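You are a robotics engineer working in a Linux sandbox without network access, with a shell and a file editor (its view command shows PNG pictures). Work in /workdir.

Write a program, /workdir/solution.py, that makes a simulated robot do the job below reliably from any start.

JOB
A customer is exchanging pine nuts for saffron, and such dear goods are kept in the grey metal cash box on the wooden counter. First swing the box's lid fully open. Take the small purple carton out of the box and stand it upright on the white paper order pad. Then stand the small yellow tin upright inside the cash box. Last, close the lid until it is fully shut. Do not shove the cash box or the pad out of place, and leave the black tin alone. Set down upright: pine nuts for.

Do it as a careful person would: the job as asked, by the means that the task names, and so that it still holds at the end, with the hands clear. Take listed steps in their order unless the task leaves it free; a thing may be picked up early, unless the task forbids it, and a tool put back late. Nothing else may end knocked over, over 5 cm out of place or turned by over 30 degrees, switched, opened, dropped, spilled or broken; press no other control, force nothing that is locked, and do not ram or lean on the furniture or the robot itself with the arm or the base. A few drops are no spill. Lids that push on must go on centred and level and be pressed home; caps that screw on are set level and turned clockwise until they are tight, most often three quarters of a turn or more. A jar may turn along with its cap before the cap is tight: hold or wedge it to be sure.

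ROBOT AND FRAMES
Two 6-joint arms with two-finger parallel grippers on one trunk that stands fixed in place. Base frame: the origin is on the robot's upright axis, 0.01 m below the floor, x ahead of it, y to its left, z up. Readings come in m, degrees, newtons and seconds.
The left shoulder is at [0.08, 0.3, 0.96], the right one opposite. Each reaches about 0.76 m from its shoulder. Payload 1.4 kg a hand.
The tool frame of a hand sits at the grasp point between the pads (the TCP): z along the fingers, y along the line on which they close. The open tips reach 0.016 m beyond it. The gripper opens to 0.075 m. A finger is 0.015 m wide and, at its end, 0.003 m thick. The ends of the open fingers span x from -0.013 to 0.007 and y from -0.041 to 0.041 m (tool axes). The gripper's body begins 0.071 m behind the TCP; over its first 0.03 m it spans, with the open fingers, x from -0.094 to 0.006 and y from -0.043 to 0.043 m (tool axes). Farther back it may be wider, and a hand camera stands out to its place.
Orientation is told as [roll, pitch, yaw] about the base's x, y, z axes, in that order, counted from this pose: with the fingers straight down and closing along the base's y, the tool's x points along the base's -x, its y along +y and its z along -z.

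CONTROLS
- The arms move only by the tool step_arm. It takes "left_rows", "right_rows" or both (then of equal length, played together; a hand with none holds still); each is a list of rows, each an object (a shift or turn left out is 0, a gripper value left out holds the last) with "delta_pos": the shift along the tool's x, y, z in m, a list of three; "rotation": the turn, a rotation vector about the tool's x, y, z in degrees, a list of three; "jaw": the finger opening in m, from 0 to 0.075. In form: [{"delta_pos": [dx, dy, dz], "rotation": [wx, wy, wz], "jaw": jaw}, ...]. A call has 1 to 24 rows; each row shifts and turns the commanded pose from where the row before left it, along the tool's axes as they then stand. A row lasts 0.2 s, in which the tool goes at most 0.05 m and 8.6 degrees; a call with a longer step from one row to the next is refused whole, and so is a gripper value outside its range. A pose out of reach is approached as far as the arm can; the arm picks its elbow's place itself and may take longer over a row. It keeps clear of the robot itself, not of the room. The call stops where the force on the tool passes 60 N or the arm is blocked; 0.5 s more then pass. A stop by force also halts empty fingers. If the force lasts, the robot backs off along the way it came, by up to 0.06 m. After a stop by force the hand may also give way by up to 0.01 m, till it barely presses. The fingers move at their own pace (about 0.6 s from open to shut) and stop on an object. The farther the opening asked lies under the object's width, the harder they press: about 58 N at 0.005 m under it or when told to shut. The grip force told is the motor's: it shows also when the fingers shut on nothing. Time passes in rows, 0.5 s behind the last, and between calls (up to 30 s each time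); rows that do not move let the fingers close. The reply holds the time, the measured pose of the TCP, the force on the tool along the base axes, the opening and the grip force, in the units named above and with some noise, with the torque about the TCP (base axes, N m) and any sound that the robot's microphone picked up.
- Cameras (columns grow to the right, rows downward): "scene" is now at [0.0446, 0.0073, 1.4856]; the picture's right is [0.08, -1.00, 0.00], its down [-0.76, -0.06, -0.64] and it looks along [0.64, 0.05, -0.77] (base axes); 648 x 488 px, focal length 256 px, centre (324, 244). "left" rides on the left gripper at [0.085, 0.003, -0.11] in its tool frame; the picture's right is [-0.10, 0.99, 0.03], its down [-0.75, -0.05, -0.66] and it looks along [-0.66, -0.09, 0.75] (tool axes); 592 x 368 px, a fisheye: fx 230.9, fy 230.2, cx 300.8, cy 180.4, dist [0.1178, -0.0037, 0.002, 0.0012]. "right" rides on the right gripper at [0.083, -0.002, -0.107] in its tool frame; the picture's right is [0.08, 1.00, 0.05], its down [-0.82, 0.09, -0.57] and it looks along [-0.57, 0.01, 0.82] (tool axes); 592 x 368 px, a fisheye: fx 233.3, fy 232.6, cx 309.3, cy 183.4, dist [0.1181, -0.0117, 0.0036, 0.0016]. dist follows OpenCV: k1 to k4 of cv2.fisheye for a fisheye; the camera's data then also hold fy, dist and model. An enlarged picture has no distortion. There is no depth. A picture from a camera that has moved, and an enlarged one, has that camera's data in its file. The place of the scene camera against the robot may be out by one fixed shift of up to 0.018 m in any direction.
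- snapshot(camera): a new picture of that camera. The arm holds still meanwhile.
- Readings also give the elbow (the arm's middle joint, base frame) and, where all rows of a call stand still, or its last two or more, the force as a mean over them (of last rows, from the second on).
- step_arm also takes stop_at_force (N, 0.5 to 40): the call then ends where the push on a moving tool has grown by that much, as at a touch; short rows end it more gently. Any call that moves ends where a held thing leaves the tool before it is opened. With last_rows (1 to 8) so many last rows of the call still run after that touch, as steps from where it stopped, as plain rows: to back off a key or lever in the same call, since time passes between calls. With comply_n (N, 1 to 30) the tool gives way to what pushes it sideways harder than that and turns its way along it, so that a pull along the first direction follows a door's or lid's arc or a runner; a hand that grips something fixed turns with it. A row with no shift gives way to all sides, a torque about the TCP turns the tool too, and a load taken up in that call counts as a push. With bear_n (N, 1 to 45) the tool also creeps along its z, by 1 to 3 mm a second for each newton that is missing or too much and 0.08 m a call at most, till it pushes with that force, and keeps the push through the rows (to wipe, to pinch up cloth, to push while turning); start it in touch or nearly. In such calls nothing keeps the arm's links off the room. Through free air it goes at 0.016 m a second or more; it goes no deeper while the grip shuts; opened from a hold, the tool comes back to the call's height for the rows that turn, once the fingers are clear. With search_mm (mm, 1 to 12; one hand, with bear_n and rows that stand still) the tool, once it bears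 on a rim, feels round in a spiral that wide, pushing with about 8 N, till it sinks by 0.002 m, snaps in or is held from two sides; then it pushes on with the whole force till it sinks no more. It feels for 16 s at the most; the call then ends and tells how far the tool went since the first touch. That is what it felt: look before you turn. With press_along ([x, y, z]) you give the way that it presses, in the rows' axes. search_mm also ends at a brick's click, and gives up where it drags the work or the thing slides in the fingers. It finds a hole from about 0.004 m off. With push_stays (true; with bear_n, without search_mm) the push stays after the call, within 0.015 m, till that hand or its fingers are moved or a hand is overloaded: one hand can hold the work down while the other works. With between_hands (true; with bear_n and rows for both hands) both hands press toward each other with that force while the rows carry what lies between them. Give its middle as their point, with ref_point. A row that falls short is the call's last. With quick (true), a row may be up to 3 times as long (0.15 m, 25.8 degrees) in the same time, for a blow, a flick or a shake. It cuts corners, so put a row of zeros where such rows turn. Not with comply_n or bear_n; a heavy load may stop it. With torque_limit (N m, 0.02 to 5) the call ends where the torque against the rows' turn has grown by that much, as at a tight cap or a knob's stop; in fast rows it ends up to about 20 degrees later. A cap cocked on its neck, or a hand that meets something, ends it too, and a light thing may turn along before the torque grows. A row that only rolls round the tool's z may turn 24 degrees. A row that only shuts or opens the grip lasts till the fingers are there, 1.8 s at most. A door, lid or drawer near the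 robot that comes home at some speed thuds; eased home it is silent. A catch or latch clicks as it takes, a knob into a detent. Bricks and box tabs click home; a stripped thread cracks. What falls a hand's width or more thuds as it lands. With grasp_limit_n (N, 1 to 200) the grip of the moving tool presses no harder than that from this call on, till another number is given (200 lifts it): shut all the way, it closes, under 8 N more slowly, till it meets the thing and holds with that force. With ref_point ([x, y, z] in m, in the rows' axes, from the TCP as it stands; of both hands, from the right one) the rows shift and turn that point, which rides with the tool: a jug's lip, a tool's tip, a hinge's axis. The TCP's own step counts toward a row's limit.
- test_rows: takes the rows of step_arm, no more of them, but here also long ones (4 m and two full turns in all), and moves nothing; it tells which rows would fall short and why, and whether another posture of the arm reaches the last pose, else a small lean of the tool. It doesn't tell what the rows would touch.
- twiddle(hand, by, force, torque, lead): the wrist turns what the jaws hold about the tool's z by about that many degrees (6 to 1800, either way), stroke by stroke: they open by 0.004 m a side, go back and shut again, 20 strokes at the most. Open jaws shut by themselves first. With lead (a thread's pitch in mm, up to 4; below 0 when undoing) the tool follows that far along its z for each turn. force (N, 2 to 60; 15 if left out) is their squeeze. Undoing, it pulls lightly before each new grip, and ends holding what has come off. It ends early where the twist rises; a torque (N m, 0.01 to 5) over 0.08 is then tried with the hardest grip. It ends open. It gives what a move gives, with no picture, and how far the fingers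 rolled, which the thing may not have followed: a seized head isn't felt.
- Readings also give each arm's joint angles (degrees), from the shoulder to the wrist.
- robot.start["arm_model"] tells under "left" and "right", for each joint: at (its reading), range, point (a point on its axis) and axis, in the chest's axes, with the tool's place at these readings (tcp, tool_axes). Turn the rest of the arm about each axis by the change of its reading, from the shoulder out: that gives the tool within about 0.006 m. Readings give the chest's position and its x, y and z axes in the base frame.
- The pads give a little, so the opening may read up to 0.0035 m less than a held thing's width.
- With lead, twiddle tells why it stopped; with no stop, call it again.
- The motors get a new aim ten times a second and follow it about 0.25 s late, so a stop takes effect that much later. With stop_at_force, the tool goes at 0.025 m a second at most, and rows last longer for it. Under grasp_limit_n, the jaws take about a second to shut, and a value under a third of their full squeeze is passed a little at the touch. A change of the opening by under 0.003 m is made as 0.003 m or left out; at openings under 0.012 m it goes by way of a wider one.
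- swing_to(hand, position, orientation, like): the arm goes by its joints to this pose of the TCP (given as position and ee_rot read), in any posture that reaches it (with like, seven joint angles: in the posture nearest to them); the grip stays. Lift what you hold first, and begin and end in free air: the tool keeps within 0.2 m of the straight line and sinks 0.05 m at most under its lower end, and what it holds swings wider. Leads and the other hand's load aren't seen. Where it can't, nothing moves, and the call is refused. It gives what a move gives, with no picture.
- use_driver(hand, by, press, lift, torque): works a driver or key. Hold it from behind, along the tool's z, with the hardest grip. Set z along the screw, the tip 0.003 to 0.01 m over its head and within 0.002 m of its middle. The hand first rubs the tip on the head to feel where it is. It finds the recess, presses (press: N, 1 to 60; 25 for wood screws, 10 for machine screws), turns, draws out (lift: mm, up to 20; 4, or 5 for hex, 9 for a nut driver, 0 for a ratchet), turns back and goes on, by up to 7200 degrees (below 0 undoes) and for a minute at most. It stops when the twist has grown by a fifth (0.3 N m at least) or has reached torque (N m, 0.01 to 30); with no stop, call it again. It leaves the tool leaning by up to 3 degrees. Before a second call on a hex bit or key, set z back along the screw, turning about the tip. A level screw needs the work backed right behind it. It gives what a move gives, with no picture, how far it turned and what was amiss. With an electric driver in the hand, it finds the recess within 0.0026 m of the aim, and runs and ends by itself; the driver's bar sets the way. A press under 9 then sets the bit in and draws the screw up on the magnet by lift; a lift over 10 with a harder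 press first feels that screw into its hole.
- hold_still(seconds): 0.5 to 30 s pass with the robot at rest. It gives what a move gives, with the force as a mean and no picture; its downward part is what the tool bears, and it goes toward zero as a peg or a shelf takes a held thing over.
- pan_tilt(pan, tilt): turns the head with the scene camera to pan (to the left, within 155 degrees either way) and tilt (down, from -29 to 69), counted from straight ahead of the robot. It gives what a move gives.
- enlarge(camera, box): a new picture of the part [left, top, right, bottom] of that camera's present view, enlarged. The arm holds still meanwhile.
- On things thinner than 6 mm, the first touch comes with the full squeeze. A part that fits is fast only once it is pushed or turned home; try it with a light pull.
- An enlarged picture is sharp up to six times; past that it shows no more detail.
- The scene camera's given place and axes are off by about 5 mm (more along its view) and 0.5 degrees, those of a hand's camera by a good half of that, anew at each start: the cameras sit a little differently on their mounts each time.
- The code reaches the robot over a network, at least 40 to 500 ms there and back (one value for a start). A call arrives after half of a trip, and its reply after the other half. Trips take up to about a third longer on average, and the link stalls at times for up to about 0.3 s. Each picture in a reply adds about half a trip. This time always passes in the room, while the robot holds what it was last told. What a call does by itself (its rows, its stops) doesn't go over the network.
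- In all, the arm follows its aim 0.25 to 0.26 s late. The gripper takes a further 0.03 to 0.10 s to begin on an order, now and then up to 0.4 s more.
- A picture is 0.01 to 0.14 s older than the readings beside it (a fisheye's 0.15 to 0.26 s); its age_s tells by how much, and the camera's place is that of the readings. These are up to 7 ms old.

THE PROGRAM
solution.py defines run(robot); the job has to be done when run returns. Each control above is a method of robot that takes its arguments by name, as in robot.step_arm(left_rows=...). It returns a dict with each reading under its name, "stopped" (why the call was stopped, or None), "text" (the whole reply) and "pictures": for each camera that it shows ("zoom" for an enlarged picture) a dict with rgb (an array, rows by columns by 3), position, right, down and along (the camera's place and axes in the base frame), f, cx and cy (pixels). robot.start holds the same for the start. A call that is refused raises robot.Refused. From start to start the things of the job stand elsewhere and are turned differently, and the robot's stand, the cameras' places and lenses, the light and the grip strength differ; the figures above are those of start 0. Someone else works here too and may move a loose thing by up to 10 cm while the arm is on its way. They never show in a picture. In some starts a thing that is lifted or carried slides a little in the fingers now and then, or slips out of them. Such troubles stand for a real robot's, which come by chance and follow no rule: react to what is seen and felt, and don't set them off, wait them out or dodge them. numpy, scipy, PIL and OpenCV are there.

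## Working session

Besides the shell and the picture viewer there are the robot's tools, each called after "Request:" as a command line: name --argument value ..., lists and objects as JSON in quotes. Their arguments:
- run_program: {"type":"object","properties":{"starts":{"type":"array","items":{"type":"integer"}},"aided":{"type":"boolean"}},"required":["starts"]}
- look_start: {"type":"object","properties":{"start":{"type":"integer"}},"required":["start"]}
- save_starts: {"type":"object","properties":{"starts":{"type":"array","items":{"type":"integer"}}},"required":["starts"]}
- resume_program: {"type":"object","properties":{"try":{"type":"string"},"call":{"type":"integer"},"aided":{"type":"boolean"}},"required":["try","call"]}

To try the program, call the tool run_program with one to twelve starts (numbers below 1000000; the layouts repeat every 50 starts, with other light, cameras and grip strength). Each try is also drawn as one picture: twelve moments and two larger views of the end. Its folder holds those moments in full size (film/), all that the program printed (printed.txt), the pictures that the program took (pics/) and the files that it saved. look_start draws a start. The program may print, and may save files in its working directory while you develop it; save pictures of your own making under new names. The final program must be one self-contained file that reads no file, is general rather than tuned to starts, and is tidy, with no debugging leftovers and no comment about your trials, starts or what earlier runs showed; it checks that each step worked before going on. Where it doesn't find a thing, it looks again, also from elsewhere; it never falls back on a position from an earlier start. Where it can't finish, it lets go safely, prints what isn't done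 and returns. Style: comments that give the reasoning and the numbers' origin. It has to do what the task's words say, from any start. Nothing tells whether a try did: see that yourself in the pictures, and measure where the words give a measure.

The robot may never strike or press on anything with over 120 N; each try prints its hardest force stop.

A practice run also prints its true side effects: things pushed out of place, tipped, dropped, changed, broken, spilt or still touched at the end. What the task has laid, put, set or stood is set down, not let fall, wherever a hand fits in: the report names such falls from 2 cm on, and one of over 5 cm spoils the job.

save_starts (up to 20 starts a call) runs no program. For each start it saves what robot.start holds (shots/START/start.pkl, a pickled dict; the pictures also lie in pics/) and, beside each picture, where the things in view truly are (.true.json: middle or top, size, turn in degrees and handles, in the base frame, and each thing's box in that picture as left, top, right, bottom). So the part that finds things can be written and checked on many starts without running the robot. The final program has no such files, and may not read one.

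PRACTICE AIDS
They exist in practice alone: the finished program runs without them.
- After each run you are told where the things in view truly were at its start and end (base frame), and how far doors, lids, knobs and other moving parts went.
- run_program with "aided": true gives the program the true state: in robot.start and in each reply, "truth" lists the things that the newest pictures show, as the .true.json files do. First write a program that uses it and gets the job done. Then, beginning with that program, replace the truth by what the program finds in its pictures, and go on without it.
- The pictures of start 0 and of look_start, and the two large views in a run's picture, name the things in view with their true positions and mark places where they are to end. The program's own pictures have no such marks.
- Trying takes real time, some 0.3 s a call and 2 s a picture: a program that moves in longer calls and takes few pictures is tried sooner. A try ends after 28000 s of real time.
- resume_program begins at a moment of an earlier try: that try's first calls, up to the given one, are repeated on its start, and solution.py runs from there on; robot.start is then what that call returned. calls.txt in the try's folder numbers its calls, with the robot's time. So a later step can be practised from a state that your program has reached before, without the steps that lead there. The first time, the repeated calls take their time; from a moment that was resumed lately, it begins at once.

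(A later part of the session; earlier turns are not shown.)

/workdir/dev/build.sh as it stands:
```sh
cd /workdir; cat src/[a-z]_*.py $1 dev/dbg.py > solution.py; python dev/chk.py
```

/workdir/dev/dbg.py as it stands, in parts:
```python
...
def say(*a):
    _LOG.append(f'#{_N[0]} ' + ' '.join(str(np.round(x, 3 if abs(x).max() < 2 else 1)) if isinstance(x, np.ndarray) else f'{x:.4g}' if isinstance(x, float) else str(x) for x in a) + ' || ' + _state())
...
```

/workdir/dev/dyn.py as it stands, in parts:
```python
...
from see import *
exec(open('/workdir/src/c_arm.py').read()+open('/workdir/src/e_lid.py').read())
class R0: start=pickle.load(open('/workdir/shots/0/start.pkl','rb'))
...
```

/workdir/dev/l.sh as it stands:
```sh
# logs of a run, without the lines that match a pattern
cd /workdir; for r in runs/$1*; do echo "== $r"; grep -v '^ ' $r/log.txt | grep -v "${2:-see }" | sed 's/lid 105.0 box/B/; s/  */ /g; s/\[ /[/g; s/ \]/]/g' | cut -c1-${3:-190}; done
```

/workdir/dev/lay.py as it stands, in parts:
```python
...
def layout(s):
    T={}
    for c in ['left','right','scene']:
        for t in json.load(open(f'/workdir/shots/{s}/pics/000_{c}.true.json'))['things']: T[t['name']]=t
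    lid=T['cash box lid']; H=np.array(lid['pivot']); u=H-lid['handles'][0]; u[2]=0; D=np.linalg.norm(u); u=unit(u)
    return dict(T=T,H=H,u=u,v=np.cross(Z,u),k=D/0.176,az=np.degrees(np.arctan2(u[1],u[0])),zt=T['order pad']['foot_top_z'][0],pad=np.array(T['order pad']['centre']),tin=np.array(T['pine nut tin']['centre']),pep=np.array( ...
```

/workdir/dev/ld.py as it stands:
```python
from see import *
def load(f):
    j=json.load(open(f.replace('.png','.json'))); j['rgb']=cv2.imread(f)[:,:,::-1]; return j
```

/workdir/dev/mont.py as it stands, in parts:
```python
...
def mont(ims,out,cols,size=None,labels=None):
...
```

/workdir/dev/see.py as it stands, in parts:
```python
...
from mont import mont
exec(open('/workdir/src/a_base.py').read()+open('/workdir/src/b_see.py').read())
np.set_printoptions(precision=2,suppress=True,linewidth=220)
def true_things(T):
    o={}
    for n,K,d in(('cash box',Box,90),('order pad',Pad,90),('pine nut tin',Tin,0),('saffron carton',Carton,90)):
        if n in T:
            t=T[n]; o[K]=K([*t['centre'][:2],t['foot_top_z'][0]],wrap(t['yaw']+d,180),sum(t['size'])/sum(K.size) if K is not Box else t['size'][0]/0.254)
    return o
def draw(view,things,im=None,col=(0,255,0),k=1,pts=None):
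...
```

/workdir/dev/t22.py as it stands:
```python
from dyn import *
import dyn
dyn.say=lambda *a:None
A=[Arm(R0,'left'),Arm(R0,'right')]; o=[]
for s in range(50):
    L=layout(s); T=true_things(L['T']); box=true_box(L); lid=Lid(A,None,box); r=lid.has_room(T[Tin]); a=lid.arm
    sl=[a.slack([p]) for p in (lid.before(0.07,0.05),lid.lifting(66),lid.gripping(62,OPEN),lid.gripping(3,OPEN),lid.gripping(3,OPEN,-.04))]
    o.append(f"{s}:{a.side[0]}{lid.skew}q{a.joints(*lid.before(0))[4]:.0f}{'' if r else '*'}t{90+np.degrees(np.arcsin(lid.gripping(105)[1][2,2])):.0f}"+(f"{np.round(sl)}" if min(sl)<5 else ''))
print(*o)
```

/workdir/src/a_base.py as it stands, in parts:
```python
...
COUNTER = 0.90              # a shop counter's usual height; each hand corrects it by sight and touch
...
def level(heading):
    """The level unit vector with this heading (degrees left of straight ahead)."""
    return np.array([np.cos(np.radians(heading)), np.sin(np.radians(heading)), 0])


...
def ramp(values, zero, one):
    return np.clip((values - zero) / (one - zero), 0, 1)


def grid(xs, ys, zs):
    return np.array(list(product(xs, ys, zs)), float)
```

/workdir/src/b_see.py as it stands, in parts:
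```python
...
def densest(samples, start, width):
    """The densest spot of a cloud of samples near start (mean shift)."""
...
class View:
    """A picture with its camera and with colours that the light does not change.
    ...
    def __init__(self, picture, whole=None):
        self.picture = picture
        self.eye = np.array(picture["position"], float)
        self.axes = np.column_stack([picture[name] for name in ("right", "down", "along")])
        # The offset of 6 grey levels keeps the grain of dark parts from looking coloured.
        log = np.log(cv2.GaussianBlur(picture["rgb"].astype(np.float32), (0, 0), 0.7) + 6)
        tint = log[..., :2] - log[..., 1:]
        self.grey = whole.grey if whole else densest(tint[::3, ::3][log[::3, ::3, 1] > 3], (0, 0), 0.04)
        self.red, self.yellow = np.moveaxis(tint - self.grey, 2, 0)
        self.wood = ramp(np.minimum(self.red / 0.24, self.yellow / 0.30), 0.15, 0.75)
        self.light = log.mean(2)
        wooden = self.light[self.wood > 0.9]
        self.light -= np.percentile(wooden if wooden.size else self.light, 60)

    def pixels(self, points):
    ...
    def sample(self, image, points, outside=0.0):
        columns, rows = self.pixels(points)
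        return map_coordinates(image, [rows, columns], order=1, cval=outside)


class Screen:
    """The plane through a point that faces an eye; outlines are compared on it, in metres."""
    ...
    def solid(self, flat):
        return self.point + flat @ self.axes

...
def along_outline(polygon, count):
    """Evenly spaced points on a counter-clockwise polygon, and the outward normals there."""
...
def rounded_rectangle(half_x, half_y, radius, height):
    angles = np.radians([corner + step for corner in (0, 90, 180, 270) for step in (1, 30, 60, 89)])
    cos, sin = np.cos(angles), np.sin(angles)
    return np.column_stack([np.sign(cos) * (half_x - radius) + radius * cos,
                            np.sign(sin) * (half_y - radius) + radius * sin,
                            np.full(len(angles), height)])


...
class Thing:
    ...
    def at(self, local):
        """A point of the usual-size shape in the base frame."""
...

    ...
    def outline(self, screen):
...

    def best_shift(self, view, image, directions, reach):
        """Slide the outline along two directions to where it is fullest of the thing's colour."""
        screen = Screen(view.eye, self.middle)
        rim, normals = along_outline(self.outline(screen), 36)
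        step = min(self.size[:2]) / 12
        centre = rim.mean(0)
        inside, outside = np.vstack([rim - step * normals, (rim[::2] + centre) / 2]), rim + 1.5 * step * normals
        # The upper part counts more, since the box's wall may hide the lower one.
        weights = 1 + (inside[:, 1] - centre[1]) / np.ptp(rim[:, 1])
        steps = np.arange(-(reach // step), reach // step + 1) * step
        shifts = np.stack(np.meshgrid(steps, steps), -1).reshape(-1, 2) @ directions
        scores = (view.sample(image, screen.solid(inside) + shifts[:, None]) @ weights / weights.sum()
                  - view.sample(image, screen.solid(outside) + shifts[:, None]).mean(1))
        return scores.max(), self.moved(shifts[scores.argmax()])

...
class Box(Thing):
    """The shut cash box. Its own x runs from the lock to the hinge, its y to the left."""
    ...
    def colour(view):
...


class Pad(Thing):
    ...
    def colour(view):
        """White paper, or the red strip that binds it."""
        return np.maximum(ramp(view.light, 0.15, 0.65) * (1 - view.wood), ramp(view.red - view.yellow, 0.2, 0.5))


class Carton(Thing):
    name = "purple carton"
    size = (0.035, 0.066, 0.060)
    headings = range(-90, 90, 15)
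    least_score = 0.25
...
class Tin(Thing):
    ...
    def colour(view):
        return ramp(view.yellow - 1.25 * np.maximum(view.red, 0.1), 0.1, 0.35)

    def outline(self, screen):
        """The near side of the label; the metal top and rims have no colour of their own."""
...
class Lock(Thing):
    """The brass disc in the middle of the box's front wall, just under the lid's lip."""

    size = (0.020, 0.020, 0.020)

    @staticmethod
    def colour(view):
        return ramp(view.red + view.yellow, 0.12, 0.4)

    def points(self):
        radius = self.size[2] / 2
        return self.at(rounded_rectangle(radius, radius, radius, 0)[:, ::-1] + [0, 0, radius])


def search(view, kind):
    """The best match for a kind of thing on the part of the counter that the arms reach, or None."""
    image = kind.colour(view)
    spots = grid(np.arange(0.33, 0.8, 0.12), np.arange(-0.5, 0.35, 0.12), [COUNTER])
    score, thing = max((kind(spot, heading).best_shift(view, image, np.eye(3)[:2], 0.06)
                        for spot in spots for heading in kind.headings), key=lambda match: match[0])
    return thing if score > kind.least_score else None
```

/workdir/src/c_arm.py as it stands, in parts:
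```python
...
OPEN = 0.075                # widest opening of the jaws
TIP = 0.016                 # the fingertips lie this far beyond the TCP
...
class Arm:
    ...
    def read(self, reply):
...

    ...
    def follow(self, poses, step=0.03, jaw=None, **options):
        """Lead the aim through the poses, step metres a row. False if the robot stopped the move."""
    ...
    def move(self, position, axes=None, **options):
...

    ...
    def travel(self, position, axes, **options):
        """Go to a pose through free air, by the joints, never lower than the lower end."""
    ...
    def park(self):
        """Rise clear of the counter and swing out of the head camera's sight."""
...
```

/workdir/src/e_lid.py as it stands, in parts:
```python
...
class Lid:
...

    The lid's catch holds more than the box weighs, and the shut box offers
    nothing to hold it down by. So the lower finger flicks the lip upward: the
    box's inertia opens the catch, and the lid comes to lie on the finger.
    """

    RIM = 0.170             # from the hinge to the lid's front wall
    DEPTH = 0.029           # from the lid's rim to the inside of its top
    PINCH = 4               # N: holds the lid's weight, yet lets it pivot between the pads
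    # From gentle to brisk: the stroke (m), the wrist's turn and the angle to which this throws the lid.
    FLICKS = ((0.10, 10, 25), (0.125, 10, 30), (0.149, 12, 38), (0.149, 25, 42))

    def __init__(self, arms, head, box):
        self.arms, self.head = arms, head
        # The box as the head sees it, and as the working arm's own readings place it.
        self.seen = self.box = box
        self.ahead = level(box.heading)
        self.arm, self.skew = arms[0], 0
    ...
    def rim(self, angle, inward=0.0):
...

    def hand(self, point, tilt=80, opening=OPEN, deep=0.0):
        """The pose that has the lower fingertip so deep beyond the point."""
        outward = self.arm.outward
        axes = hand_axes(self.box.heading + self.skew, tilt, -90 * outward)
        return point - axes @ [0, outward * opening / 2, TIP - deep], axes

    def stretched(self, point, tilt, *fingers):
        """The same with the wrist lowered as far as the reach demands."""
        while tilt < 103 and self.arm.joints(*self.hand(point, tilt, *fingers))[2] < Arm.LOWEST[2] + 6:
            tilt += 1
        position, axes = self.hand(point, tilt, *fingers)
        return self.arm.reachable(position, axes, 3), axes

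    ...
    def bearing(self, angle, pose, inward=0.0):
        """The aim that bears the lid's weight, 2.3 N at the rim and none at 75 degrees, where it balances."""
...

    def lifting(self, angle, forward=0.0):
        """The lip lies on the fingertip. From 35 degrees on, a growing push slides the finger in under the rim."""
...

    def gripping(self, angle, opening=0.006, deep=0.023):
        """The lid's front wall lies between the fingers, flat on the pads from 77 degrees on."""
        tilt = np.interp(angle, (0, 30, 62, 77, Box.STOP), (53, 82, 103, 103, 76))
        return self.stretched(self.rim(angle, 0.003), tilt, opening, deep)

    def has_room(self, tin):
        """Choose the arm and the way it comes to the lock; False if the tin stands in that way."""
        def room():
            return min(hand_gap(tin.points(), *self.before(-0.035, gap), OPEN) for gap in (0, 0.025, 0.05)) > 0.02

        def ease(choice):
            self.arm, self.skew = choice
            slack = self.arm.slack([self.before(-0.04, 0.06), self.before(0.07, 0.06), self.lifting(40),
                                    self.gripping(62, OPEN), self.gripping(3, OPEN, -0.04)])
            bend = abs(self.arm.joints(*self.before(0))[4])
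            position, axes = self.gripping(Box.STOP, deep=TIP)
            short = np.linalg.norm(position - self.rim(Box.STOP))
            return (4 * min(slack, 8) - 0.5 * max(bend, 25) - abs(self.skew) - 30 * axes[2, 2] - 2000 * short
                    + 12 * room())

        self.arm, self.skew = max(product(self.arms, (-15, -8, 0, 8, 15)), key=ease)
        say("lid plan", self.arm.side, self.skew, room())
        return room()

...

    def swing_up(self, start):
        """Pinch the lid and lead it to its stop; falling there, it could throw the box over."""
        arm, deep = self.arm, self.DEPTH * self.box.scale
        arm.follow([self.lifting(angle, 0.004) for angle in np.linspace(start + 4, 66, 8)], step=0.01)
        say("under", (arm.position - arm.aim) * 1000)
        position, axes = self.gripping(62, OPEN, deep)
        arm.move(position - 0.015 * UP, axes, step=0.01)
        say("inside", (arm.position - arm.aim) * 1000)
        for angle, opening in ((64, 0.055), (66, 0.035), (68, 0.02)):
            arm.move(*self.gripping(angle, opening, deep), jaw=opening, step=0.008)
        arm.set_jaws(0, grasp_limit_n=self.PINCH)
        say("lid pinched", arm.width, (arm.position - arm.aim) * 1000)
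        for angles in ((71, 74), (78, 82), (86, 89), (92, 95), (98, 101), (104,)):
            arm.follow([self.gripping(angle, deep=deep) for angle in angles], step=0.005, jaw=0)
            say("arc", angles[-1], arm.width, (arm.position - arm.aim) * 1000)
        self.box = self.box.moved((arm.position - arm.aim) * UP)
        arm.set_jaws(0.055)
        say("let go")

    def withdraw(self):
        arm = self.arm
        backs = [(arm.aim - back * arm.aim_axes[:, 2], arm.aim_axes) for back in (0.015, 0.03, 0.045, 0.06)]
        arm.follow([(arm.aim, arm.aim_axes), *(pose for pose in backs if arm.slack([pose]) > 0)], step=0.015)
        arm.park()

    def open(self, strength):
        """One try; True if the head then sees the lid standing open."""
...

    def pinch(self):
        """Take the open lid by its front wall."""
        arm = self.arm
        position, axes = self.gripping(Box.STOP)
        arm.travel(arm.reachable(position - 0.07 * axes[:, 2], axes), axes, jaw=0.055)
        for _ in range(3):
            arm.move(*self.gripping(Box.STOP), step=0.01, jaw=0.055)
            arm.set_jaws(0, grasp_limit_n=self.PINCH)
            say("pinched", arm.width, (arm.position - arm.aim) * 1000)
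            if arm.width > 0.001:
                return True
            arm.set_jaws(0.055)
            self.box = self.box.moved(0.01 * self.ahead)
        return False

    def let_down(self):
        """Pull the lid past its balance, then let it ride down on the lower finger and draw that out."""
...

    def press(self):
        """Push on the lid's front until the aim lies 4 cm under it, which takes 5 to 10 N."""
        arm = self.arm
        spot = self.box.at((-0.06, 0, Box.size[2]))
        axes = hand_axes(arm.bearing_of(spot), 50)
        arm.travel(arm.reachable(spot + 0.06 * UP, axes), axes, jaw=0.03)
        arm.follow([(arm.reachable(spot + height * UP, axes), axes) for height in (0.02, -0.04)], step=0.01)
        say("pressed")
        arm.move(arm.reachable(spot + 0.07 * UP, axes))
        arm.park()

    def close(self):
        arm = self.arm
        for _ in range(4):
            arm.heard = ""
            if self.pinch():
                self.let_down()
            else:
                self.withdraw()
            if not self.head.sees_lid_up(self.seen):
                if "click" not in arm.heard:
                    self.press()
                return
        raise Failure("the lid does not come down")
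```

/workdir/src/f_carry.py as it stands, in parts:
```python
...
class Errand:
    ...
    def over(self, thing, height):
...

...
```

Request:
save_starts --starts '[920,921,922,923,924,925,926,927,928,929,930,931,932,933,934,935,936,937,938,939]'

```text
shots/920: start.pkl, pics/000_scene.true.json, pics/000_right.true.json, pics/000_left.true.json
shots/921: start.pkl, pics/000_scene.true.json, pics/000_right.true.json, pics/000_left.true.json
shots/922: start.pkl, pics/000_scene.true.json, pics/000_right.true.json, pics/000_left.true.json
shots/923: start.pkl, pics/000_scene.true.json, pics/000_right.true.json, pics/000_left.true.json
shots/924: start.pkl, pics/000_scene.true.json, pics/000_right.true.json, pics/000_left.true.json
shots/925: start.pkl, pics/000_scene.true.json, pics/000_right.true.json, pics/000_left.true.json
shots/926: start.pkl, pics/000_scene.true.json, pics/000_right.true.json, pics/000_left.true.json
shots/927: start.pkl, pics/000_scene.true.json, pics/000_right.true.json, pics/000_left.true.json
shots/928: start.pkl, pics/000_scene.true.json, pics/000_right.true.json, pics/000_left.true.json
shots/929: start.pkl, pics/000_scene.true.json, pics/000_right.true.json, pics/000_left.true.json
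shots/930: start.pkl, pics/000_scene.true.json, pics/000_right.true.json, pics/000_left.true.json
shots/931: start.pkl, pics/000_scene.true.json, pics/000_right.true.json, pics/000_left.true.json
shots/932: start.pkl, pics/000_scene.true.json, pics/000_right.true.json, pics/000_left.true.json
shots/933: start.pkl, pics/000_scene.true.json, pics/000_right.true.json, pics/000_left.true.json
shots/934: start.pkl, pics/000_scene.true.json, pics/000_right.true.json, pics/000_left.true.json
shots/935: start.pkl, pics/000_scene.true.json, pics/000_right.true.json, pics/000_left.true.json
shots/936: start.pkl, pics/000_scene.true.json, pics/000_right.true.json, pics/000_left.true.json
shots/937: start.pkl, pics/000_scene.true.json, pics/000_right.true.json, pics/000_left.true.json
shots/938: start.pkl, pics/000_scene.true.json, pics/000_right.true.json, pics/000_left.true.json
shots/939: start.pkl, pics/000_scene.true.json, pics/000_right.true.json, pics/000_left.true.json
```

Request:
save_starts --starts '[940,941,942,943,944,945,946,947,948,949]'

```text
shots/940: start.pkl, pics/000_scene.true.json, pics/000_right.true.json, pics/000_left.true.json
shots/941: start.pkl, pics/000_scene.true.json, pics/000_right.true.json, pics/000_left.true.json
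shots/942: start.pkl, pics/000_scene.true.json, pics/000_right.true.json, pics/000_left.true.json
shots/943: start.pkl, pics/000_scene.true.json, pics/000_right.true.json, pics/000_left.true.json
shots/944: start.pkl, pics/000_scene.true.json, pics/000_right.true.json, pics/000_left.true.json
shots/945: start.pkl, pics/000_scene.true.json, pics/000_right.true.json, pics/000_left.true.json
shots/946: start.pkl, pics/000_scene.true.json, pics/000_right.true.json, pics/000_left.true.json
shots/947: start.pkl, pics/000_scene.true.json, pics/000_right.true.json, pics/000_left.true.json
shots/948: start.pkl, pics/000_scene.true.json, pics/000_right.true.json, pics/000_left.true.json
shots/949: start.pkl, pics/000_scene.true.json, pics/000_right.true.json, pics/000_left.true.json
```

```bash
cd /workdir && cat dev/lay.py; ls shots/900 shots/900/pics
```

```text
import sys; sys.path.insert(0,'/workdir/dev')
from lib0 import *
import json
Z=np.array([0,0,1.])
def layout(s):
    T={}
    for c in ['left','right','scene']:
        for t in json.load(open(f'/workdir/shots/{s}/pics/000_{c}.true.json'))['things']: T[t['name']]=t
    lid=T['cash box lid']; H=np.array(lid['pivot']); u=H-lid['handles'][0]; u[2]=0; D=np.linalg.norm(u); u=unit(u)
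    return dict(T=T,H=H,u=u,v=np.cross(Z,u),k=D/0.176,az=np.degrees(np.arctan2(u[1],u[0])),zt=T['order pad']['foot_top_z'][0],pad=np.array(T['order pad']['centre']),tin=np.array(T['pine nut tin']['centre']),pep=np.array(T['pepper tin']['centre']))
shots/900:
pics
start.pkl

shots/900/pics:
000_left.json
000_left.png
000_left.true.json
000_right.json
000_right.png
000_right.true.json
000_scene.json
000_scene.png
000_scene.true.json
```

```bash
cd /workdir && cat > dev/t25.py <<'E'
from ld import *
R=[]
for s in [*range(50),*range(900,950)]:
    L=layout(s); T=true_things(L['T']); t=T[Tin]
    for cam in ('scene','right'):
        v=View(pickle.load(open(f'/workdir/shots/{s}/start.pkl','rb'))['pictures'][cam])
        ring=t.foot+np.array([r*level(a) for r in np.arange(0.04,0.09,0.004) for a in range(0,360,4)])
        w=np.c_[v.sample(v.red,ring),v.sample(v.yellow,ring)]; w=w[v.sample(v.wood,ring)>0.6]
        if len(w)<200: continue
        m=np.median(w,0); ratio=m[1]/m[0]
        tint=np.stack([v.red,v.yellow],-1)[::2,::2][(v.wood>0.8)[::2,::2]]; gm=densest(tint,(0.24,0.3),0.04)
        e=v.yellow-ratio*np.maximum(v.red,0.1)
        sc,t2=t.best_shift(v,ramp(e,0.05,0.15),np.eye(3)[:2],0.03)
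        if sc<0.5: continue
        S=Screen(v.eye,t2.middle); rim,n=along_outline(t2.outline(S),60); P=S.solid(np.vstack([rim-0.005*n,rim-0.009*n]))
        l=np.c_[v.sample(v.red,P),v.sample(v.yellow,P)]
        R.append([s,cam=='right',*m,ratio,gm[1]/gm[0],np.percentile(w[:,1]-ratio*w[:,0],90),*np.median(l,0),np.percentile(v.sample(e,P),20),np.median(v.sample(e,P)),np.median(l[:,1]-1.25*l[:,0]),np.median(w[:,1]-1.25*w[:,0]),L['k']])
R=np.array(R)
print('      s cam woodr woody ratio gratio e90 labr laby e20 e50 lab1.25 wood1.25 k')
for c in (0,1):
    print((R[:,1]==c).sum()); print(np.percentile(R[R[:,1]==c],[0,5,50,95,100],axis=0))
print(np.percentile(R[:,5]-R[:,4],[0,5,50,95,100]))
print([(s,round(layout(s)['k'],3),round(layout(s+900)['k'],3)) for s in range(6)])
E
cd dev; python t25.py
```

```text
      s cam woodr woody ratio gratio e90 labr laby e20 e50 lab1.25 wood1.25 k
98
[[  0.     0.     0.19   0.2    0.65   0.75   0.02   0.12   0.32  -0.12   0.06   0.07  -0.17   0.91]
 [  4.85   0.     0.21   0.22   0.82   0.86   0.03   0.14   0.43   0.03   0.21   0.16  -0.12   0.91]
 [474.5    0.     0.25   0.29   1.17   1.18   0.04   0.18   0.52   0.09   0.31   0.28  -0.02   0.97]
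 [944.15   0.     0.3    0.37   1.52   1.53   0.05   0.24   0.61   0.18   0.41   0.4    0.06   1.04]
 [949.     0.     0.32   0.39   1.69   1.71   0.08   0.26   0.77   0.19   0.45   0.46   0.1    1.05]]
62
[[  1.     1.     0.19   0.19   0.78   0.84   0.04   0.08   0.13  -0.15  -0.04   0.01  -0.14   0.91]
 [  4.05   1.     0.2    0.23   0.93   0.92   0.12   0.13   0.45  -0.11   0.17   0.18  -0.09   0.91]
 [901.5    1.     0.25   0.3    1.21   1.16   0.32   0.21   0.61   0.24   0.35   0.35  -0.02   0.97]
 [943.9    1.     0.29   0.41   1.72   1.66   0.49   0.25   0.76   0.37   0.46   0.49   0.1    1.04]
 [948.     1.     0.31   0.46   1.96   1.79   0.55   0.29   0.79   0.49   0.56   0.54   0.13   1.05]]
[-0.24 -0.15  0.01  0.09  0.16]
[(0, np.float64(0.999), np.float64(0.999)), (1, np.float64(1.034), np.float64(1.034)), (2, np.float64(1.042), np.float64(1.042)), (3, np.float64(0.943), np.float64(0.943)), (4, np.float64(1.04), np.float64(1.04)), (5, np.float64(0.988), np.float64(0.988))]
```

```bash
cd /workdir && python - <<'E'
p='src/b_see.py'; s=open(p).read()
s=s.replace('''        self.light = log.mean(2)
        wooden = self.light[self.wood > 0.9]
        self.light -= np.percentile(wooden if wooden.size else self.light, 60)
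''','''        wooden = self.wood >= 0.8 * self.wood.max()
        self.wood_tint = whole.wood_tint if whole else densest(tint[wooden][::9] - self.grey, (0.24, 0.30), 0.04)
        self.light = log.mean(2) - np.percentile(log.mean(2)[wooden], 60)
''')
s=s.replace('''        return ramp(view.yellow - 1.25 * np.maximum(view.red, 0.1), 0.1, 0.35)
''','''        """Yellower for its redness than the wood, whose own hue changes with the light."""
        hue = np.clip(view.wood_tint[1] / max(view.wood_tint[0], 0.1), 1.15, 1.8)
        return ramp(view.yellow - hue * np.maximum(view.red, 0.08), 0.06, 0.18)
''')
open(p,'w').write(s)
E
cat > dev/t26.py <<'E'
from ld import *
from multiprocessing import Pool
def f(s):
    L=layout(s); T=true_things(L['T']); v=View(pickle.load(open(f'/workdir/shots/{s}/start.pkl','rb'))['pictures']['scene']); o=[s]
    spots = grid(np.arange(0.33, 0.8, 0.12), np.arange(-0.5, 0.35, 0.12), [COUNTER])
    for K in (Tin,Pad):
        im=K.colour(v); m=[K(p,h).best_shift(v,im,np.eye(3)[:2],0.06) for p in spots for h in K.headings]
        d=np.array([np.linalg.norm((t.foot-T[K].foot)[:2]) for _,t in m]); sc=np.array([x for x,_ in m])
        o+=[sc[d<0.045].max(initial=0),sc[d>0.08].max()]
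    return o
R=np.array(Pool(4).map(f,[*range(50),*range(900,950)]))
print(np.percentile(R,[0,5,50,95,100],axis=0)); print(R[(R[:,1]<0.45)|(R[:,2]>0.2)|(R[:,3]<0.55)|(R[:,4]>R[:,3]-0.2)])
E
cd dev; nproc; time python t26.py
```

```text
2
[[  0.     0.27   0.     0.54   0.33]
 [  4.95   0.61   0.01   0.77   0.34]
 [474.5    0.78   0.08   0.91   0.54]
 [944.05   0.85   0.26   0.97   0.67]
 [949.     0.87   0.33   0.99   0.87]]
[[  3.     0.86   0.33   0.86   0.45]
 [  5.     0.74   0.31   0.96   0.51]
 [  7.     0.83   0.08   0.94   0.76]
 [  9.     0.77   0.09   0.73   0.61]
 [ 14.     0.27   0.05   0.84   0.6 ]
 [ 32.     0.79   0.09   0.57   0.59]
 [ 35.     0.72   0.26   0.94   0.54]
 [ 39.     0.77   0.23   0.86   0.33]
 [ 40.     0.82   0.21   0.89   0.38]
 [ 43.     0.73   0.08   0.77   0.61]
 [ 48.     0.77   0.26   0.92   0.48]
 [909.     0.75   0.29   0.69   0.61]
 [912.     0.83   0.23   0.9    0.41]
 [914.     0.41   0.11   0.91   0.65]
 [915.     0.78   0.26   0.93   0.43]
 [918.     0.79   0.23   0.93   0.57]
 [919.     0.77   0.33   0.95   0.42]
 [921.     0.75   0.24   0.94   0.58]
 [922.     0.81   0.2    0.95   0.52]
 [927.     0.72   0.26   0.89   0.4 ]
 [929.     0.79   0.23   0.97   0.66]
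 [931.     0.72   0.23   0.96   0.58]
 [932.     0.78   0.09   0.54   0.59]
 [935.     0.75   0.04   0.94   0.87]
 [939.     0.81   0.28   0.86   0.4 ]
 [943.     0.84   0.04   0.76   0.59]
 [944.     0.78   0.14   0.94   0.86]
 [946.     0.85   0.2    0.84   0.53]]
real	1m2.286s
user	2m1.601s
sys	0m0.686s
```

```bash
cd /workdir && cat > dev/t27.py <<'E'
from ld import *
ims=[];S=(935,944,7,932,919,3)
for s in S:
    L=layout(s); T=true_things(L['T']); v=View(pickle.load(open(f'/workdir/shots/{s}/start.pkl','rb'))['pictures']['scene']); o=[]
    spots = grid(np.arange(0.33, 0.8, 0.12), np.arange(-0.5, 0.35, 0.12), [COUNTER])
    for K in (Tin,Pad):
        im=K.colour(v); m=[K(p,h).best_shift(v,im,np.eye(3)[:2],0.06) for p in spots for h in K.headings]
        d=np.array([np.linalg.norm((t.foot-T[K].foot)[:2]) for _,t in m]); sc=np.array([x for x,_ in m])
        o+=[m[(sc*(d>0.08)).argmax()][1]]
    ims.append(draw(v,o)[60:360,120:570])
mont(ims,'/workdir/pics/m.png',3,(520,346),[str(s) for s in S])
E
cd dev; python t27.py
```

```text
(no output)
```

View /workdir/pics/m.png

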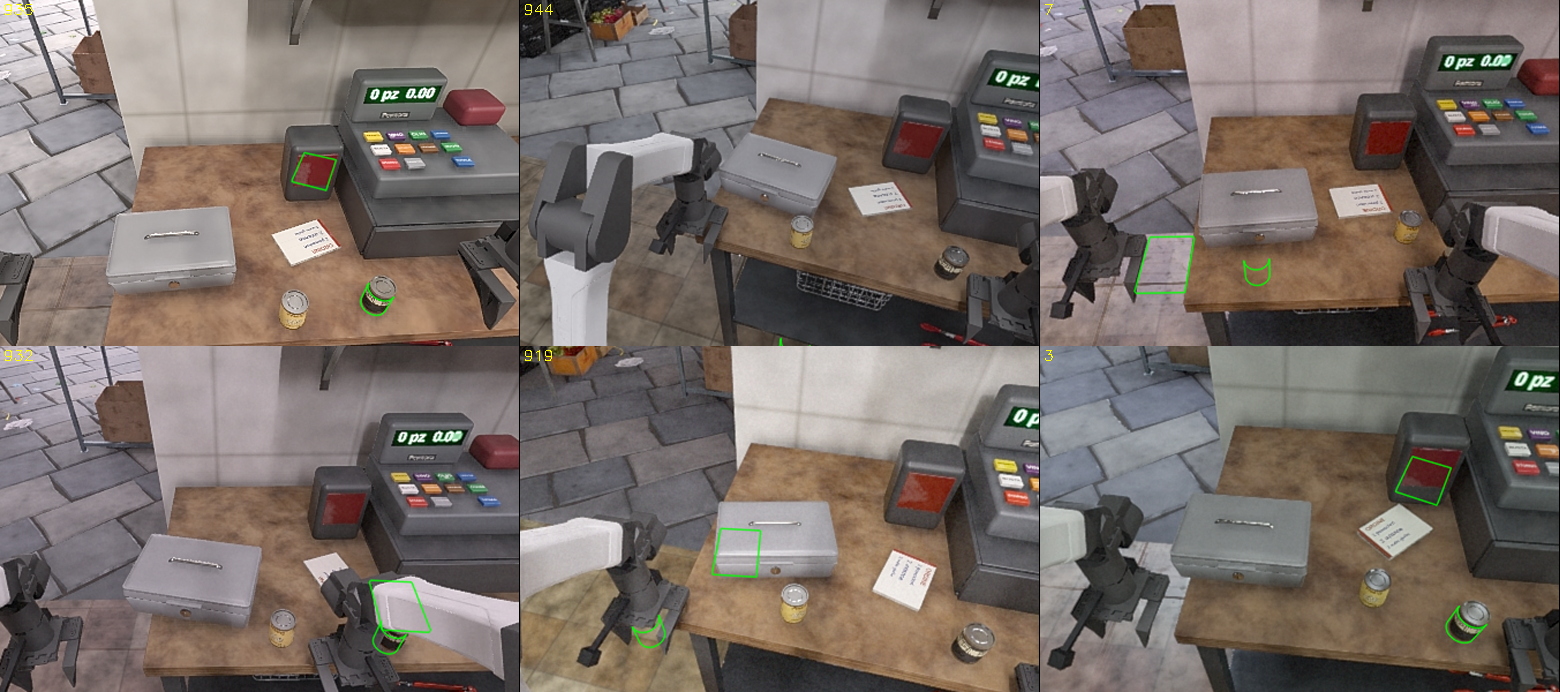

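```bash
cd /workdir && python - <<'E'
p='src/b_see.py'; s=open(p).read()
s=s.replace('''    def best_shift(self, view, image, directions, reach):''','''    def doubt(self, view):
        """What speaks against a match, beyond its colour."""
        return 0.0

    def best_shift(self, view, image, directions, reach):''')
s=s.replace('''ramp(view.red - view.yellow, 0.2, 0.5))
''','''ramp(view.red - view.yellow, 0.2, 0.5))

    def doubt(self, view):
        """Unlike other white or red patches, the pad has wood all round it."""
        ring = along_outline(rounded_rectangle(0.06, 0.08, 0.01, 0)[:, :2], 40)[0]
        return 0.5 * (1 - view.sample(view.wood, self.at(np.pad(ring, ((0, 0), (0, 1))))).mean())
''')
s=s.replace('''    score, thing = max((kind(spot, heading).best_shift(view, image, np.eye(3)[:2], 0.06)
                        for spot in spots for heading in kind.headings), key=lambda match: match[0])
''','''    matches = [kind(spot, heading).best_shift(view, image, np.eye(3)[:2], 0.06)
               for spot in spots for heading in kind.headings]
    score, thing = max(matches, key=lambda match: match[0] - match[1].doubt(view))
''')
s=s.replace('"""The brass disc in the middle of the box\'s front wall, just under the lid\'s lip."""','"""The shiny disc in the middle of the box\'s front wall, just under the lid\'s lip. It mirrors the wood."""')
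open(p,'w').write(s)

p='src/e_lid.py'; s=open(p).read()
a=s.index('    def gripping('); b=s.index('    def has_room')
s=s[:a]+'''    def hooking(self, angle, deep, pull=0.0, below=0.0):
        """The lower finger lies so deep under the lid's front wall, flat from 77 degrees on, and pulls it outward.

        Friction then leads the lid both ways. A pinch would also dictate the
        lid's angle, and so lever the box about.
        """
        tilt = np.interp(angle, (0, 30, 62, 80, Box.STOP), (53, 82, 100, 100, 80))
        return self.bearing(angle, self.stretched(self.rim(angle, 0.003 + below), tilt, deep), -pull)

'''+s[b:]
s=s.replace("    PINCH = 4               # N: holds the lid's weight, yet lets it pivot between the pads\n","")
s=s.replace('''    def hand(self, point, tilt=80, opening=OPEN, deep=0.0):''','''    def hand(self, point, tilt=80, deep=0.0):''').replace("outward * opening / 2","outward * OPEN / 2")
s=s.replace("def stretched(self, point, tilt, *fingers):","def stretched(self, point, tilt, deep=0.0):").replace("tilt, *fingers)","tilt, deep)")
s=s.replace('''self.gripping(62, OPEN), self.gripping(3, OPEN, -0.04)])''','''self.hooking(62, 0.02, 3), self.hooking(3, -0.04)])''')
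s=s.replace('''            position, axes = self.gripping(Box.STOP, deep=TIP)
            short = np.linalg.norm(position - self.rim(Box.STOP))
''','''            position, axes = self.stretched(self.rim(Box.STOP), 80, 0.02)
            short = max((self.hand(self.rim(Box.STOP), 103, 0.02)[0] - position) @ self.ahead, 0)
''')
a=s.index('    def swing_up('); b=s.index('    def withdraw')
s=s[:a]+'''    def swing_up(self, start):
        """Lead the lid right to its stop; falling there, it could throw the box over."""
        arm, deep = self.arm, self.DEPTH * self.box.scale
        arm.follow([self.lifting(angle, 0.004) for angle in np.linspace(start + 4, 66, 8)], step=0.01)
        say("under", (arm.position - arm.aim) * 1000)
        arm.move(*self.hooking(60, deep, below=0.015), step=0.01)
        say("inside", (arm.position - arm.aim) * 1000)
        for angles in ((62, 65), (71, 74), (78, 82), (86, 89), (92, 95), (98, 101), (104,)):
            arm.follow([self.hooking(angle, deep, 2.5) for angle in angles], step=0.005)
            say("arc", angles[-1], (arm.position - arm.aim) * 1000)
        arm.move(*self.hooking(Box.STOP - 2, deep, below=0.025), step=0.005)
        say("let go")

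'''+s[b:]
a=s.index('    def pinch('); b=s.index('    def press')
s=s[:a]+'''    def let_down(self, deep, pull):
        """Hook the lid, draw it past its balance, let it ride down on the finger and slip that out."""
        arm = self.arm
        arm.travel(*self.hooking(Box.STOP, -0.05, below=0.025), jaw=OPEN)
        arm.follow([self.hooking(Box.STOP, deep, below=0.025), self.hooking(Box.STOP, deep, pull)], step=0.008)
        say("hooked", (arm.position - arm.aim) * 1000)
        for angles in ((103, 101), (98, 95), (91, 87), range(82, 59, -5)):
            arm.follow([self.hooking(angle, deep, pull * ramp(angle, 55, 75)) for angle in angles], step=0.004)
            say("pull", angles[-1], (arm.position - arm.aim) * 1000)
        arm.follow([self.hooking(angle, 0.017) for angle in range(54, 3, -5)], step=0.01)
        say("low")
        arm.move(*self.hooking(2, -0.04), step=0.004)
        say("out", arm.heard)
        arm.park()

'''+s[b:]
s=s.replace('''        for _ in range(4):
            arm.heard = ""
            if self.pinch():
                self.let_down()
            else:
                self.withdraw()
''','''        for deep, pull in ((0.022, 3), (0.028, 4), (0.034, 5)):
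            arm.heard = ""
            self.let_down(deep, pull)
''')
open(p,'w').write(s)
E
sed -i 's/lid.gripping(62,OPEN),lid.gripping(3,OPEN),lid.gripping(3,OPEN,-.04)/lid.hooking(62,.03,3),lid.hooking(3,.017),lid.hooking(3,-.04),lid.hooking(105,.034,5),lid.hooking(104,.03,2.5),lid.hooking(103,.03,0,0.025),lid.hooking(85,.03,3)/; s/lid.gripping(105)/lid.hooking(105,.02)/; s/min(sl)<5/min(sl)<2/' dev/t22.py; sh dev/build.sh; cd dev; python t22.py; python t26.py | head -5
```

```text
0:l0q29t80 1:r8q-34t81 2:l0q-6t82 3:l0q36t80 4:l0q14t98 5:r15q-24t81 6:r0q-22t81 7:r8q-27t85 8:r8q-27t86 9:l0q27t91 10:l0q23t81 11:l0q3t84 12:l0q33t81 13:r0q-29t97 14:r0q-34t81 15:l0q34t80 16:l-8q25t81 17:l0q32t81 18:l0q31t80 19:l-15q30*t80 20:l-8q33t85 21:l-8q18t81 22:l-15q28t80 23:l-8q32t82 24:l-8q23t80 25:r8q-26t81 26:l0q17t80 27:r0q-32*t80 28:l-15q28t81 29:l-8q26*t104 30:l0q-11t80 31:l0q10t81 32:l0q12t88 33:r0q-16*t85 34:r8q-23t81 35:l-8q30t80 36:l0q27t80 37:r15q-24t81 38:r0q-25*t81 39:r8q-26t81 40:l0q18t81 41:l0q28t80 42:l0q34t80 43:r0q-24t85 44:l-8q-9t92 45:l0q12t82 46:l0q28t81 47:l-8q-26t80 48:l-8q33t80 49:r0q-30t81
[[  0.     0.27   0.     0.54   0.33]
 [  4.95   0.61   0.01   0.77   0.34]
 [474.5    0.78   0.08   0.91   0.54]
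 [944.05   0.85   0.26   0.97   0.67]
 [949.     0.87   0.33   0.99   0.87]]
```

Request:
run_program --starts '[26,29,5,13]' --aided true

```text
start 26: the program ran to its end; ended at 482 s after 333 calls; force stops 0; side effects: cash box tipped; pinoli tipped; cash box was pushed out of place; picture: runs/045_start26/film.png
truly, at the start (base frame, m): cash box lid middle [0.58, 0.147, 0.963], turned to -0.0 degrees (shut 0.0, open 105.0); saffron carton middle [0.563, 0.147, 0.924], turned 88.0 degrees; order pad middle [0.715, -0.14, 0.894], turned -93.0 degrees; pine nut tin middle [0.464, -0.125, 0.921], turned -171.0 degrees; pepper tin middle [0.484, -0.253, 0.921], turned 128.0 degrees; cash box middle [0.582, 0.146, 0.915], turned -92.0 degrees
truly, at the end (base frame, m): cash box lid middle [0.795, 0.139, 0.904], turned to 105.0 degrees (shut 0.0, open 105.0); saffron carton middle [0.683, -0.143, 0.928], turned 104.0 degrees; order pad middle [0.715, -0.14, 0.894], turned -93.0 degrees; pine nut tin middle [0.789, 0.091, 0.925], turned 79.0 degrees; cash box top [0.635, 0.14, 0.975], turned -90.0 degrees; pepper tin middle [0.484, -0.253, 0.921], turned 128.0 degrees
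truly, parts that move: cash box lid turns from 0 (shut) to 105 (open) degrees: -0 at the start, -0 to 105 on the way, 105 at the end; cash register void key slides from 0 (shut) to 4 (open) mm: -0 at the start, -0 to -0 on the way, -0 at the end; cash register bag key slides from 0 (shut) to 4 (open) mm: -0 at the start, -0 to -0 on the way, -0 at the end; cash register drawer release key slides from 0 (shut) to 4 (open) mm: -0 at the start, -0 to -0 on the way, -0 at the end; cash register total key slides from 0 (shut) to 4 (open) mm: -0 at the start, -0 to -0 on the way, -0 at the end; cash register granita key slides from 0 (shut) to 4 (open) mm: -0 at the start, -0 to -0 on the way, -0 at the end; cash register juice key slides from 0 (shut) to 4 (open) mm: -0 at the start, -0 to -0 on the way, -0 at the end; cash register wine key slides from 0 (shut) to 4 (open) mm: -0 at the start, -0 to -0 on the way, -0 at the end
Failure('the lid does not come down')

start 29: the program ran to its end; ended at 208 s after 190 calls; force stops 0; side effects: none; picture: runs/045_start29/film.png
truly, at the start (base frame, m): cash box lid middle [0.661, 0.1, 0.983], turned to -0.0 degrees (shut 0.0, open 105.0); saffron carton middle [0.642, 0.097, 0.934], turned 98.0 degrees; order pad middle [0.701, -0.21, 0.905], turned 107.0 degrees; pine nut tin middle [0.512, 0.019, 0.932], turned 47.0 degrees; pepper tin middle [0.493, -0.274, 0.932], turned 136.0 degrees; cash box middle [0.664, 0.101, 0.929], turned -82.0 degrees; cash register void key middle [0.703, -0.373, 1.07], slid to -0.0 (shut 0.0, open 0.004); cash register drawer middle [0.694, -0.523, 0.935], slid to 0.0 (shut 0.0, open 0.24); cash register drawer release key middle [0.697, -0.425, 1.07], slid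 to -0.0 (shut 0.0, open 0.004)
truly, at the end (base frame, m): cash box lid middle [0.826, 0.125, 1.044], turned to 105.0 degrees (shut 0.0, open 105.0); saffron carton middle [0.669, 0.095, 0.934], turned 101.0 degrees; order pad middle [0.701, -0.21, 0.905], turned 107.0 degrees; pine nut tin middle [0.519, -0.083, 0.932], turned 61.0 degrees; cash box top [0.69, 0.099, 0.905], turned -79.0 degrees; pepper tin middle [0.493, -0.274, 0.932], turned 136.0 degrees; cash register total key middle [0.685, -0.528, 1.07], slid to -0.0 (shut 0.0, open 0.004); cash register drawer release key middle [0.697, -0.425, 1.07], slid to -0.0 (shut 0.0, open 0.004); cash register void key middle [0.703, -0.373, 1.07], slid to -0.0 (shut 0.0, open 0.004)
truly, parts that move: cash box lid turns from 0 (shut) to 105 (open) degrees: -0 at the start, -0 to 105 on the way, 105 at the end; cash register void key slides from 0 (shut) to 4 (open) mm: -0 at the start, -0 to -0 on the way, -0 at the end; cash register drawer slides from 0 (shut) to 240 (open) mm: 0 at the start, 0 to 0 on the way, 0 at the end; cash register drawer release key slides from 0 (shut) to 4 (open) mm: -0 at the start, -0 to -0 on the way, -0 at the end; cash register total key slides from 0 (shut) to 4 (open) mm: -0 at the start, -0 to -0 on the way, -0 at the end; cash register bag key slides from 0 (shut) to 4 (open) mm: -0 at the start, -0 to -0 on the way, -0 at the end; cash register juice key slides from 0 (shut) to 4 (open) mm: -0 at the start, -0 to -0 on the way, -0 at the end; cash register granita key slides from 0 (shut) to 4 (open) mm: -0 at the start, -0 to -0 on the way, -0 at the end
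Failure('no hand can bring the purple carton to its place')

start 5: the program ran to its end; ended at 391 s after 243 calls; force stops 0; side effects: none; picture: runs/045_start5/film.png
truly, at the start (base frame, m): cash box lid middle [0.453, 0.084, 0.968], turned to -0.0 degrees (shut 0.0, open 105.0); saffron carton middle [0.435, 0.08, 0.926], turned 104.0 degrees; order pad middle [0.583, -0.133, 0.895], turned 142.0 degrees; pine nut tin middle [0.368, -0.167, 0.922], turned 52.0 degrees; pepper tin middle [0.363, -0.312, 0.922], turned 44.0 degrees; cash box middle [0.455, 0.085, 0.918], turned -76.0 degrees; cash register total key middle [0.644, -0.451, 1.06], slid to -0.0 (shut 0.0, open 0.004); cash register drawer release key middle [0.632, -0.348, 1.06], slid to -0.0 (shut 0.0, open 0.004); cash register void key middle [0.626, -0.296, 1.06], slid to -0.0 (shut 0.0, open 0.004); cash register drawer middle [0.652, -0.444, 0.926], slid to 0.0 (shut 0.0, open 0.24)
truly, at the end (base frame, m): cash box lid middle [0.59, 0.119, 1.026], turned to 105.0 degrees (shut 0.0, open 105.0); saffron carton middle [0.586, -0.143, 0.93], turned 105.0 degrees; order pad middle [0.584, -0.133, 0.895], turned 142.0 degrees; pine nut tin middle [0.449, 0.051, 0.926], turned 55.0 degrees; cash box top [0.463, 0.087, 0.896], turned -76.0 degrees; pepper tin middle [0.363, -0.312, 0.922], turned 44.0 degrees; cash register drawer release key middle [0.632, -0.348, 1.06], slid to -0.0 (shut 0.0, open 0.004); cash register total key middle [0.644, -0.451, 1.06], slid to -0.0 (shut 0.0, open 0.004); cash register void key middle [0.626, -0.296, 1.06], slid to -0.0 (shut 0.0, open 0.004); cash register chestnuts key middle [0.688, -0.394, 1.06], slid to -0.0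 (shut 0.0, open 0.004); cash register juice key middle [0.682, -0.342, 1.06], slid to -0.0 (shut 0.0, open 0.004); cash register parsley key middle [0.694, -0.446, 1.06], slid to -0.0 (shut 0.0, open 0.004); cash register drawer middle [0.652, -0.444, 0.926], slid to 0.0 (shut 0.0, open 0.24); cash register bag key middle [0.676, -0.291, 1.06], slid to -0.0 (shut 0.0, open 0.004); cash box middle [0.463, 0.087, 0.918], turned -76.0 degrees
truly, parts that move: cash box lid turns from 0 (shut) to 105 (open) degrees: -0 at the start, -0 to 105 on the way, 105 at the end; cash register total key slides from 0 (shut) to 4 (open) mm: -0 at the start, -0 to -0 on the way, -0 at the end; cash register drawer release key slides from 0 (shut) to 4 (open) mm: -0 at the start, -0 to -0 on the way, -0 at the end; cash register void key slides from 0 (shut) to 4 (open) mm: -0 at the start, -0 to -0 on the way, -0 at the end; cash register drawer slides from 0 (shut) to 240 (open) mm: 0 at the start, 0 to 0 on the way, 0 at the end; cash register chestnuts key slides from 0 (shut) to 4 (open) mm: -0 at the start, -0 to -0 on the way, -0 at the end; cash register juice key slides from 0 (shut) to 4 (open) mm: -0 at the start, -0 to -0 on the way, -0 at the end; cash register parsley key slides from 0 (shut) to 4 (open) mm: -0 at the start, -0 to -0 on the way, -0 at the end
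Failure('the lid does not come down')

start 13: the program ran to its end; ended at 102 s after 92 calls; force stops 0; side effects: none; picture: runs/045_start13/film.png
truly, at the start (base frame, m): cash box lid middle [0.548, 0.096, 0.979], turned to -0.0 degrees (shut 0.0, open 105.0); saffron carton middle [0.531, 0.091, 0.939], turned 107.0 degrees; order pad middle [0.582, -0.228, 0.908], turned 36.0 degrees; pine nut tin middle [0.425, -0.197, 0.934], turned -165.0 degrees; cash box top [0.55, 0.097, 0.908], turned -73.0 degrees; pepper tin middle [0.444, -0.285, 0.934], turned 131.0 degrees; cash box middle [0.55, 0.097, 0.93], turned -73.0 degrees; cash register void key middle [0.666, -0.359, 1.072], slid to -0.0 (shut 0.0, open 0.004); cash register drawer release key middle [0.67, -0.411, 1.072], slid to -0.0 (shut 0.0, open 0.004); cash register drawer middle [0.686, -0.508, 0.938], slid to 0.0 (shut 0.0, open 0.24)
truly, at the end (base frame, m): cash box lid middle [0.678, 0.137, 1.036], turned to 105.0 degrees (shut 0.0, open 105.0); saffron carton middle [0.536, 0.094, 0.939], turned 107.0 degrees; order pad middle [0.582, -0.228, 0.908], turned 36.0 degrees; pine nut tin middle [0.425, -0.197, 0.934], turned -165.0 degrees; cash box top [0.555, 0.1, 0.908], turned -73.0 degrees; cash box middle [0.555, 0.1, 0.93], turned -73.0 degrees; pepper tin middle [0.444, -0.285, 0.934], turned 131.0 degrees
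truly, parts that move: cash box lid turns from 0 (shut) to 105 (open) degrees: -0 at the start, -0 to 105 on the way, 105 at the end; cash register void key slides from 0 (shut) to 4 (open) mm: -0 at the start, -0 to -0 on the way, -0 at the end; cash register drawer release key slides from 0 (shut) to 4 (open) mm: -0 at the start, -0 to -0 on the way, -0 at the end; cash register drawer slides from 0 (shut) to 240 (open) mm: 0 at the start, 0 to 0 on the way, 0 at the end; cash register bag key slides from 0 (shut) to 4 (open) mm: -0 at the start, -0 to -0 on the way, -0 at the end; cash register juice key slides from 0 (shut) to 4 (open) mm: -0 at the start, -0 to -0 on the way, -0 at the end; cash register total key slides from 0 (shut) to 4 (open) mm: -0 at the start, -0 to -0 on the way, -0 at the end; cash register chestnuts key slides from 0 (shut) to 4 (open) mm: -0 at the start, -0 to -0 on the way, -0 at the end
Failure('the right arm cannot reach that far')
```

```bash
cd /workdir && sh dev/l.sh 042 'see \|lock\| go [0-9]\|lowered\|risen\|sight\|offset\|holding\|plan \|down \|touch\|released\|standing\|gripped\|wood\|held up' 110 | sed 's/ carton.*//; s/ tin .*//'
```

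```text
== runs/042*grep: runs/042*/log.txt: No such file or directory
```

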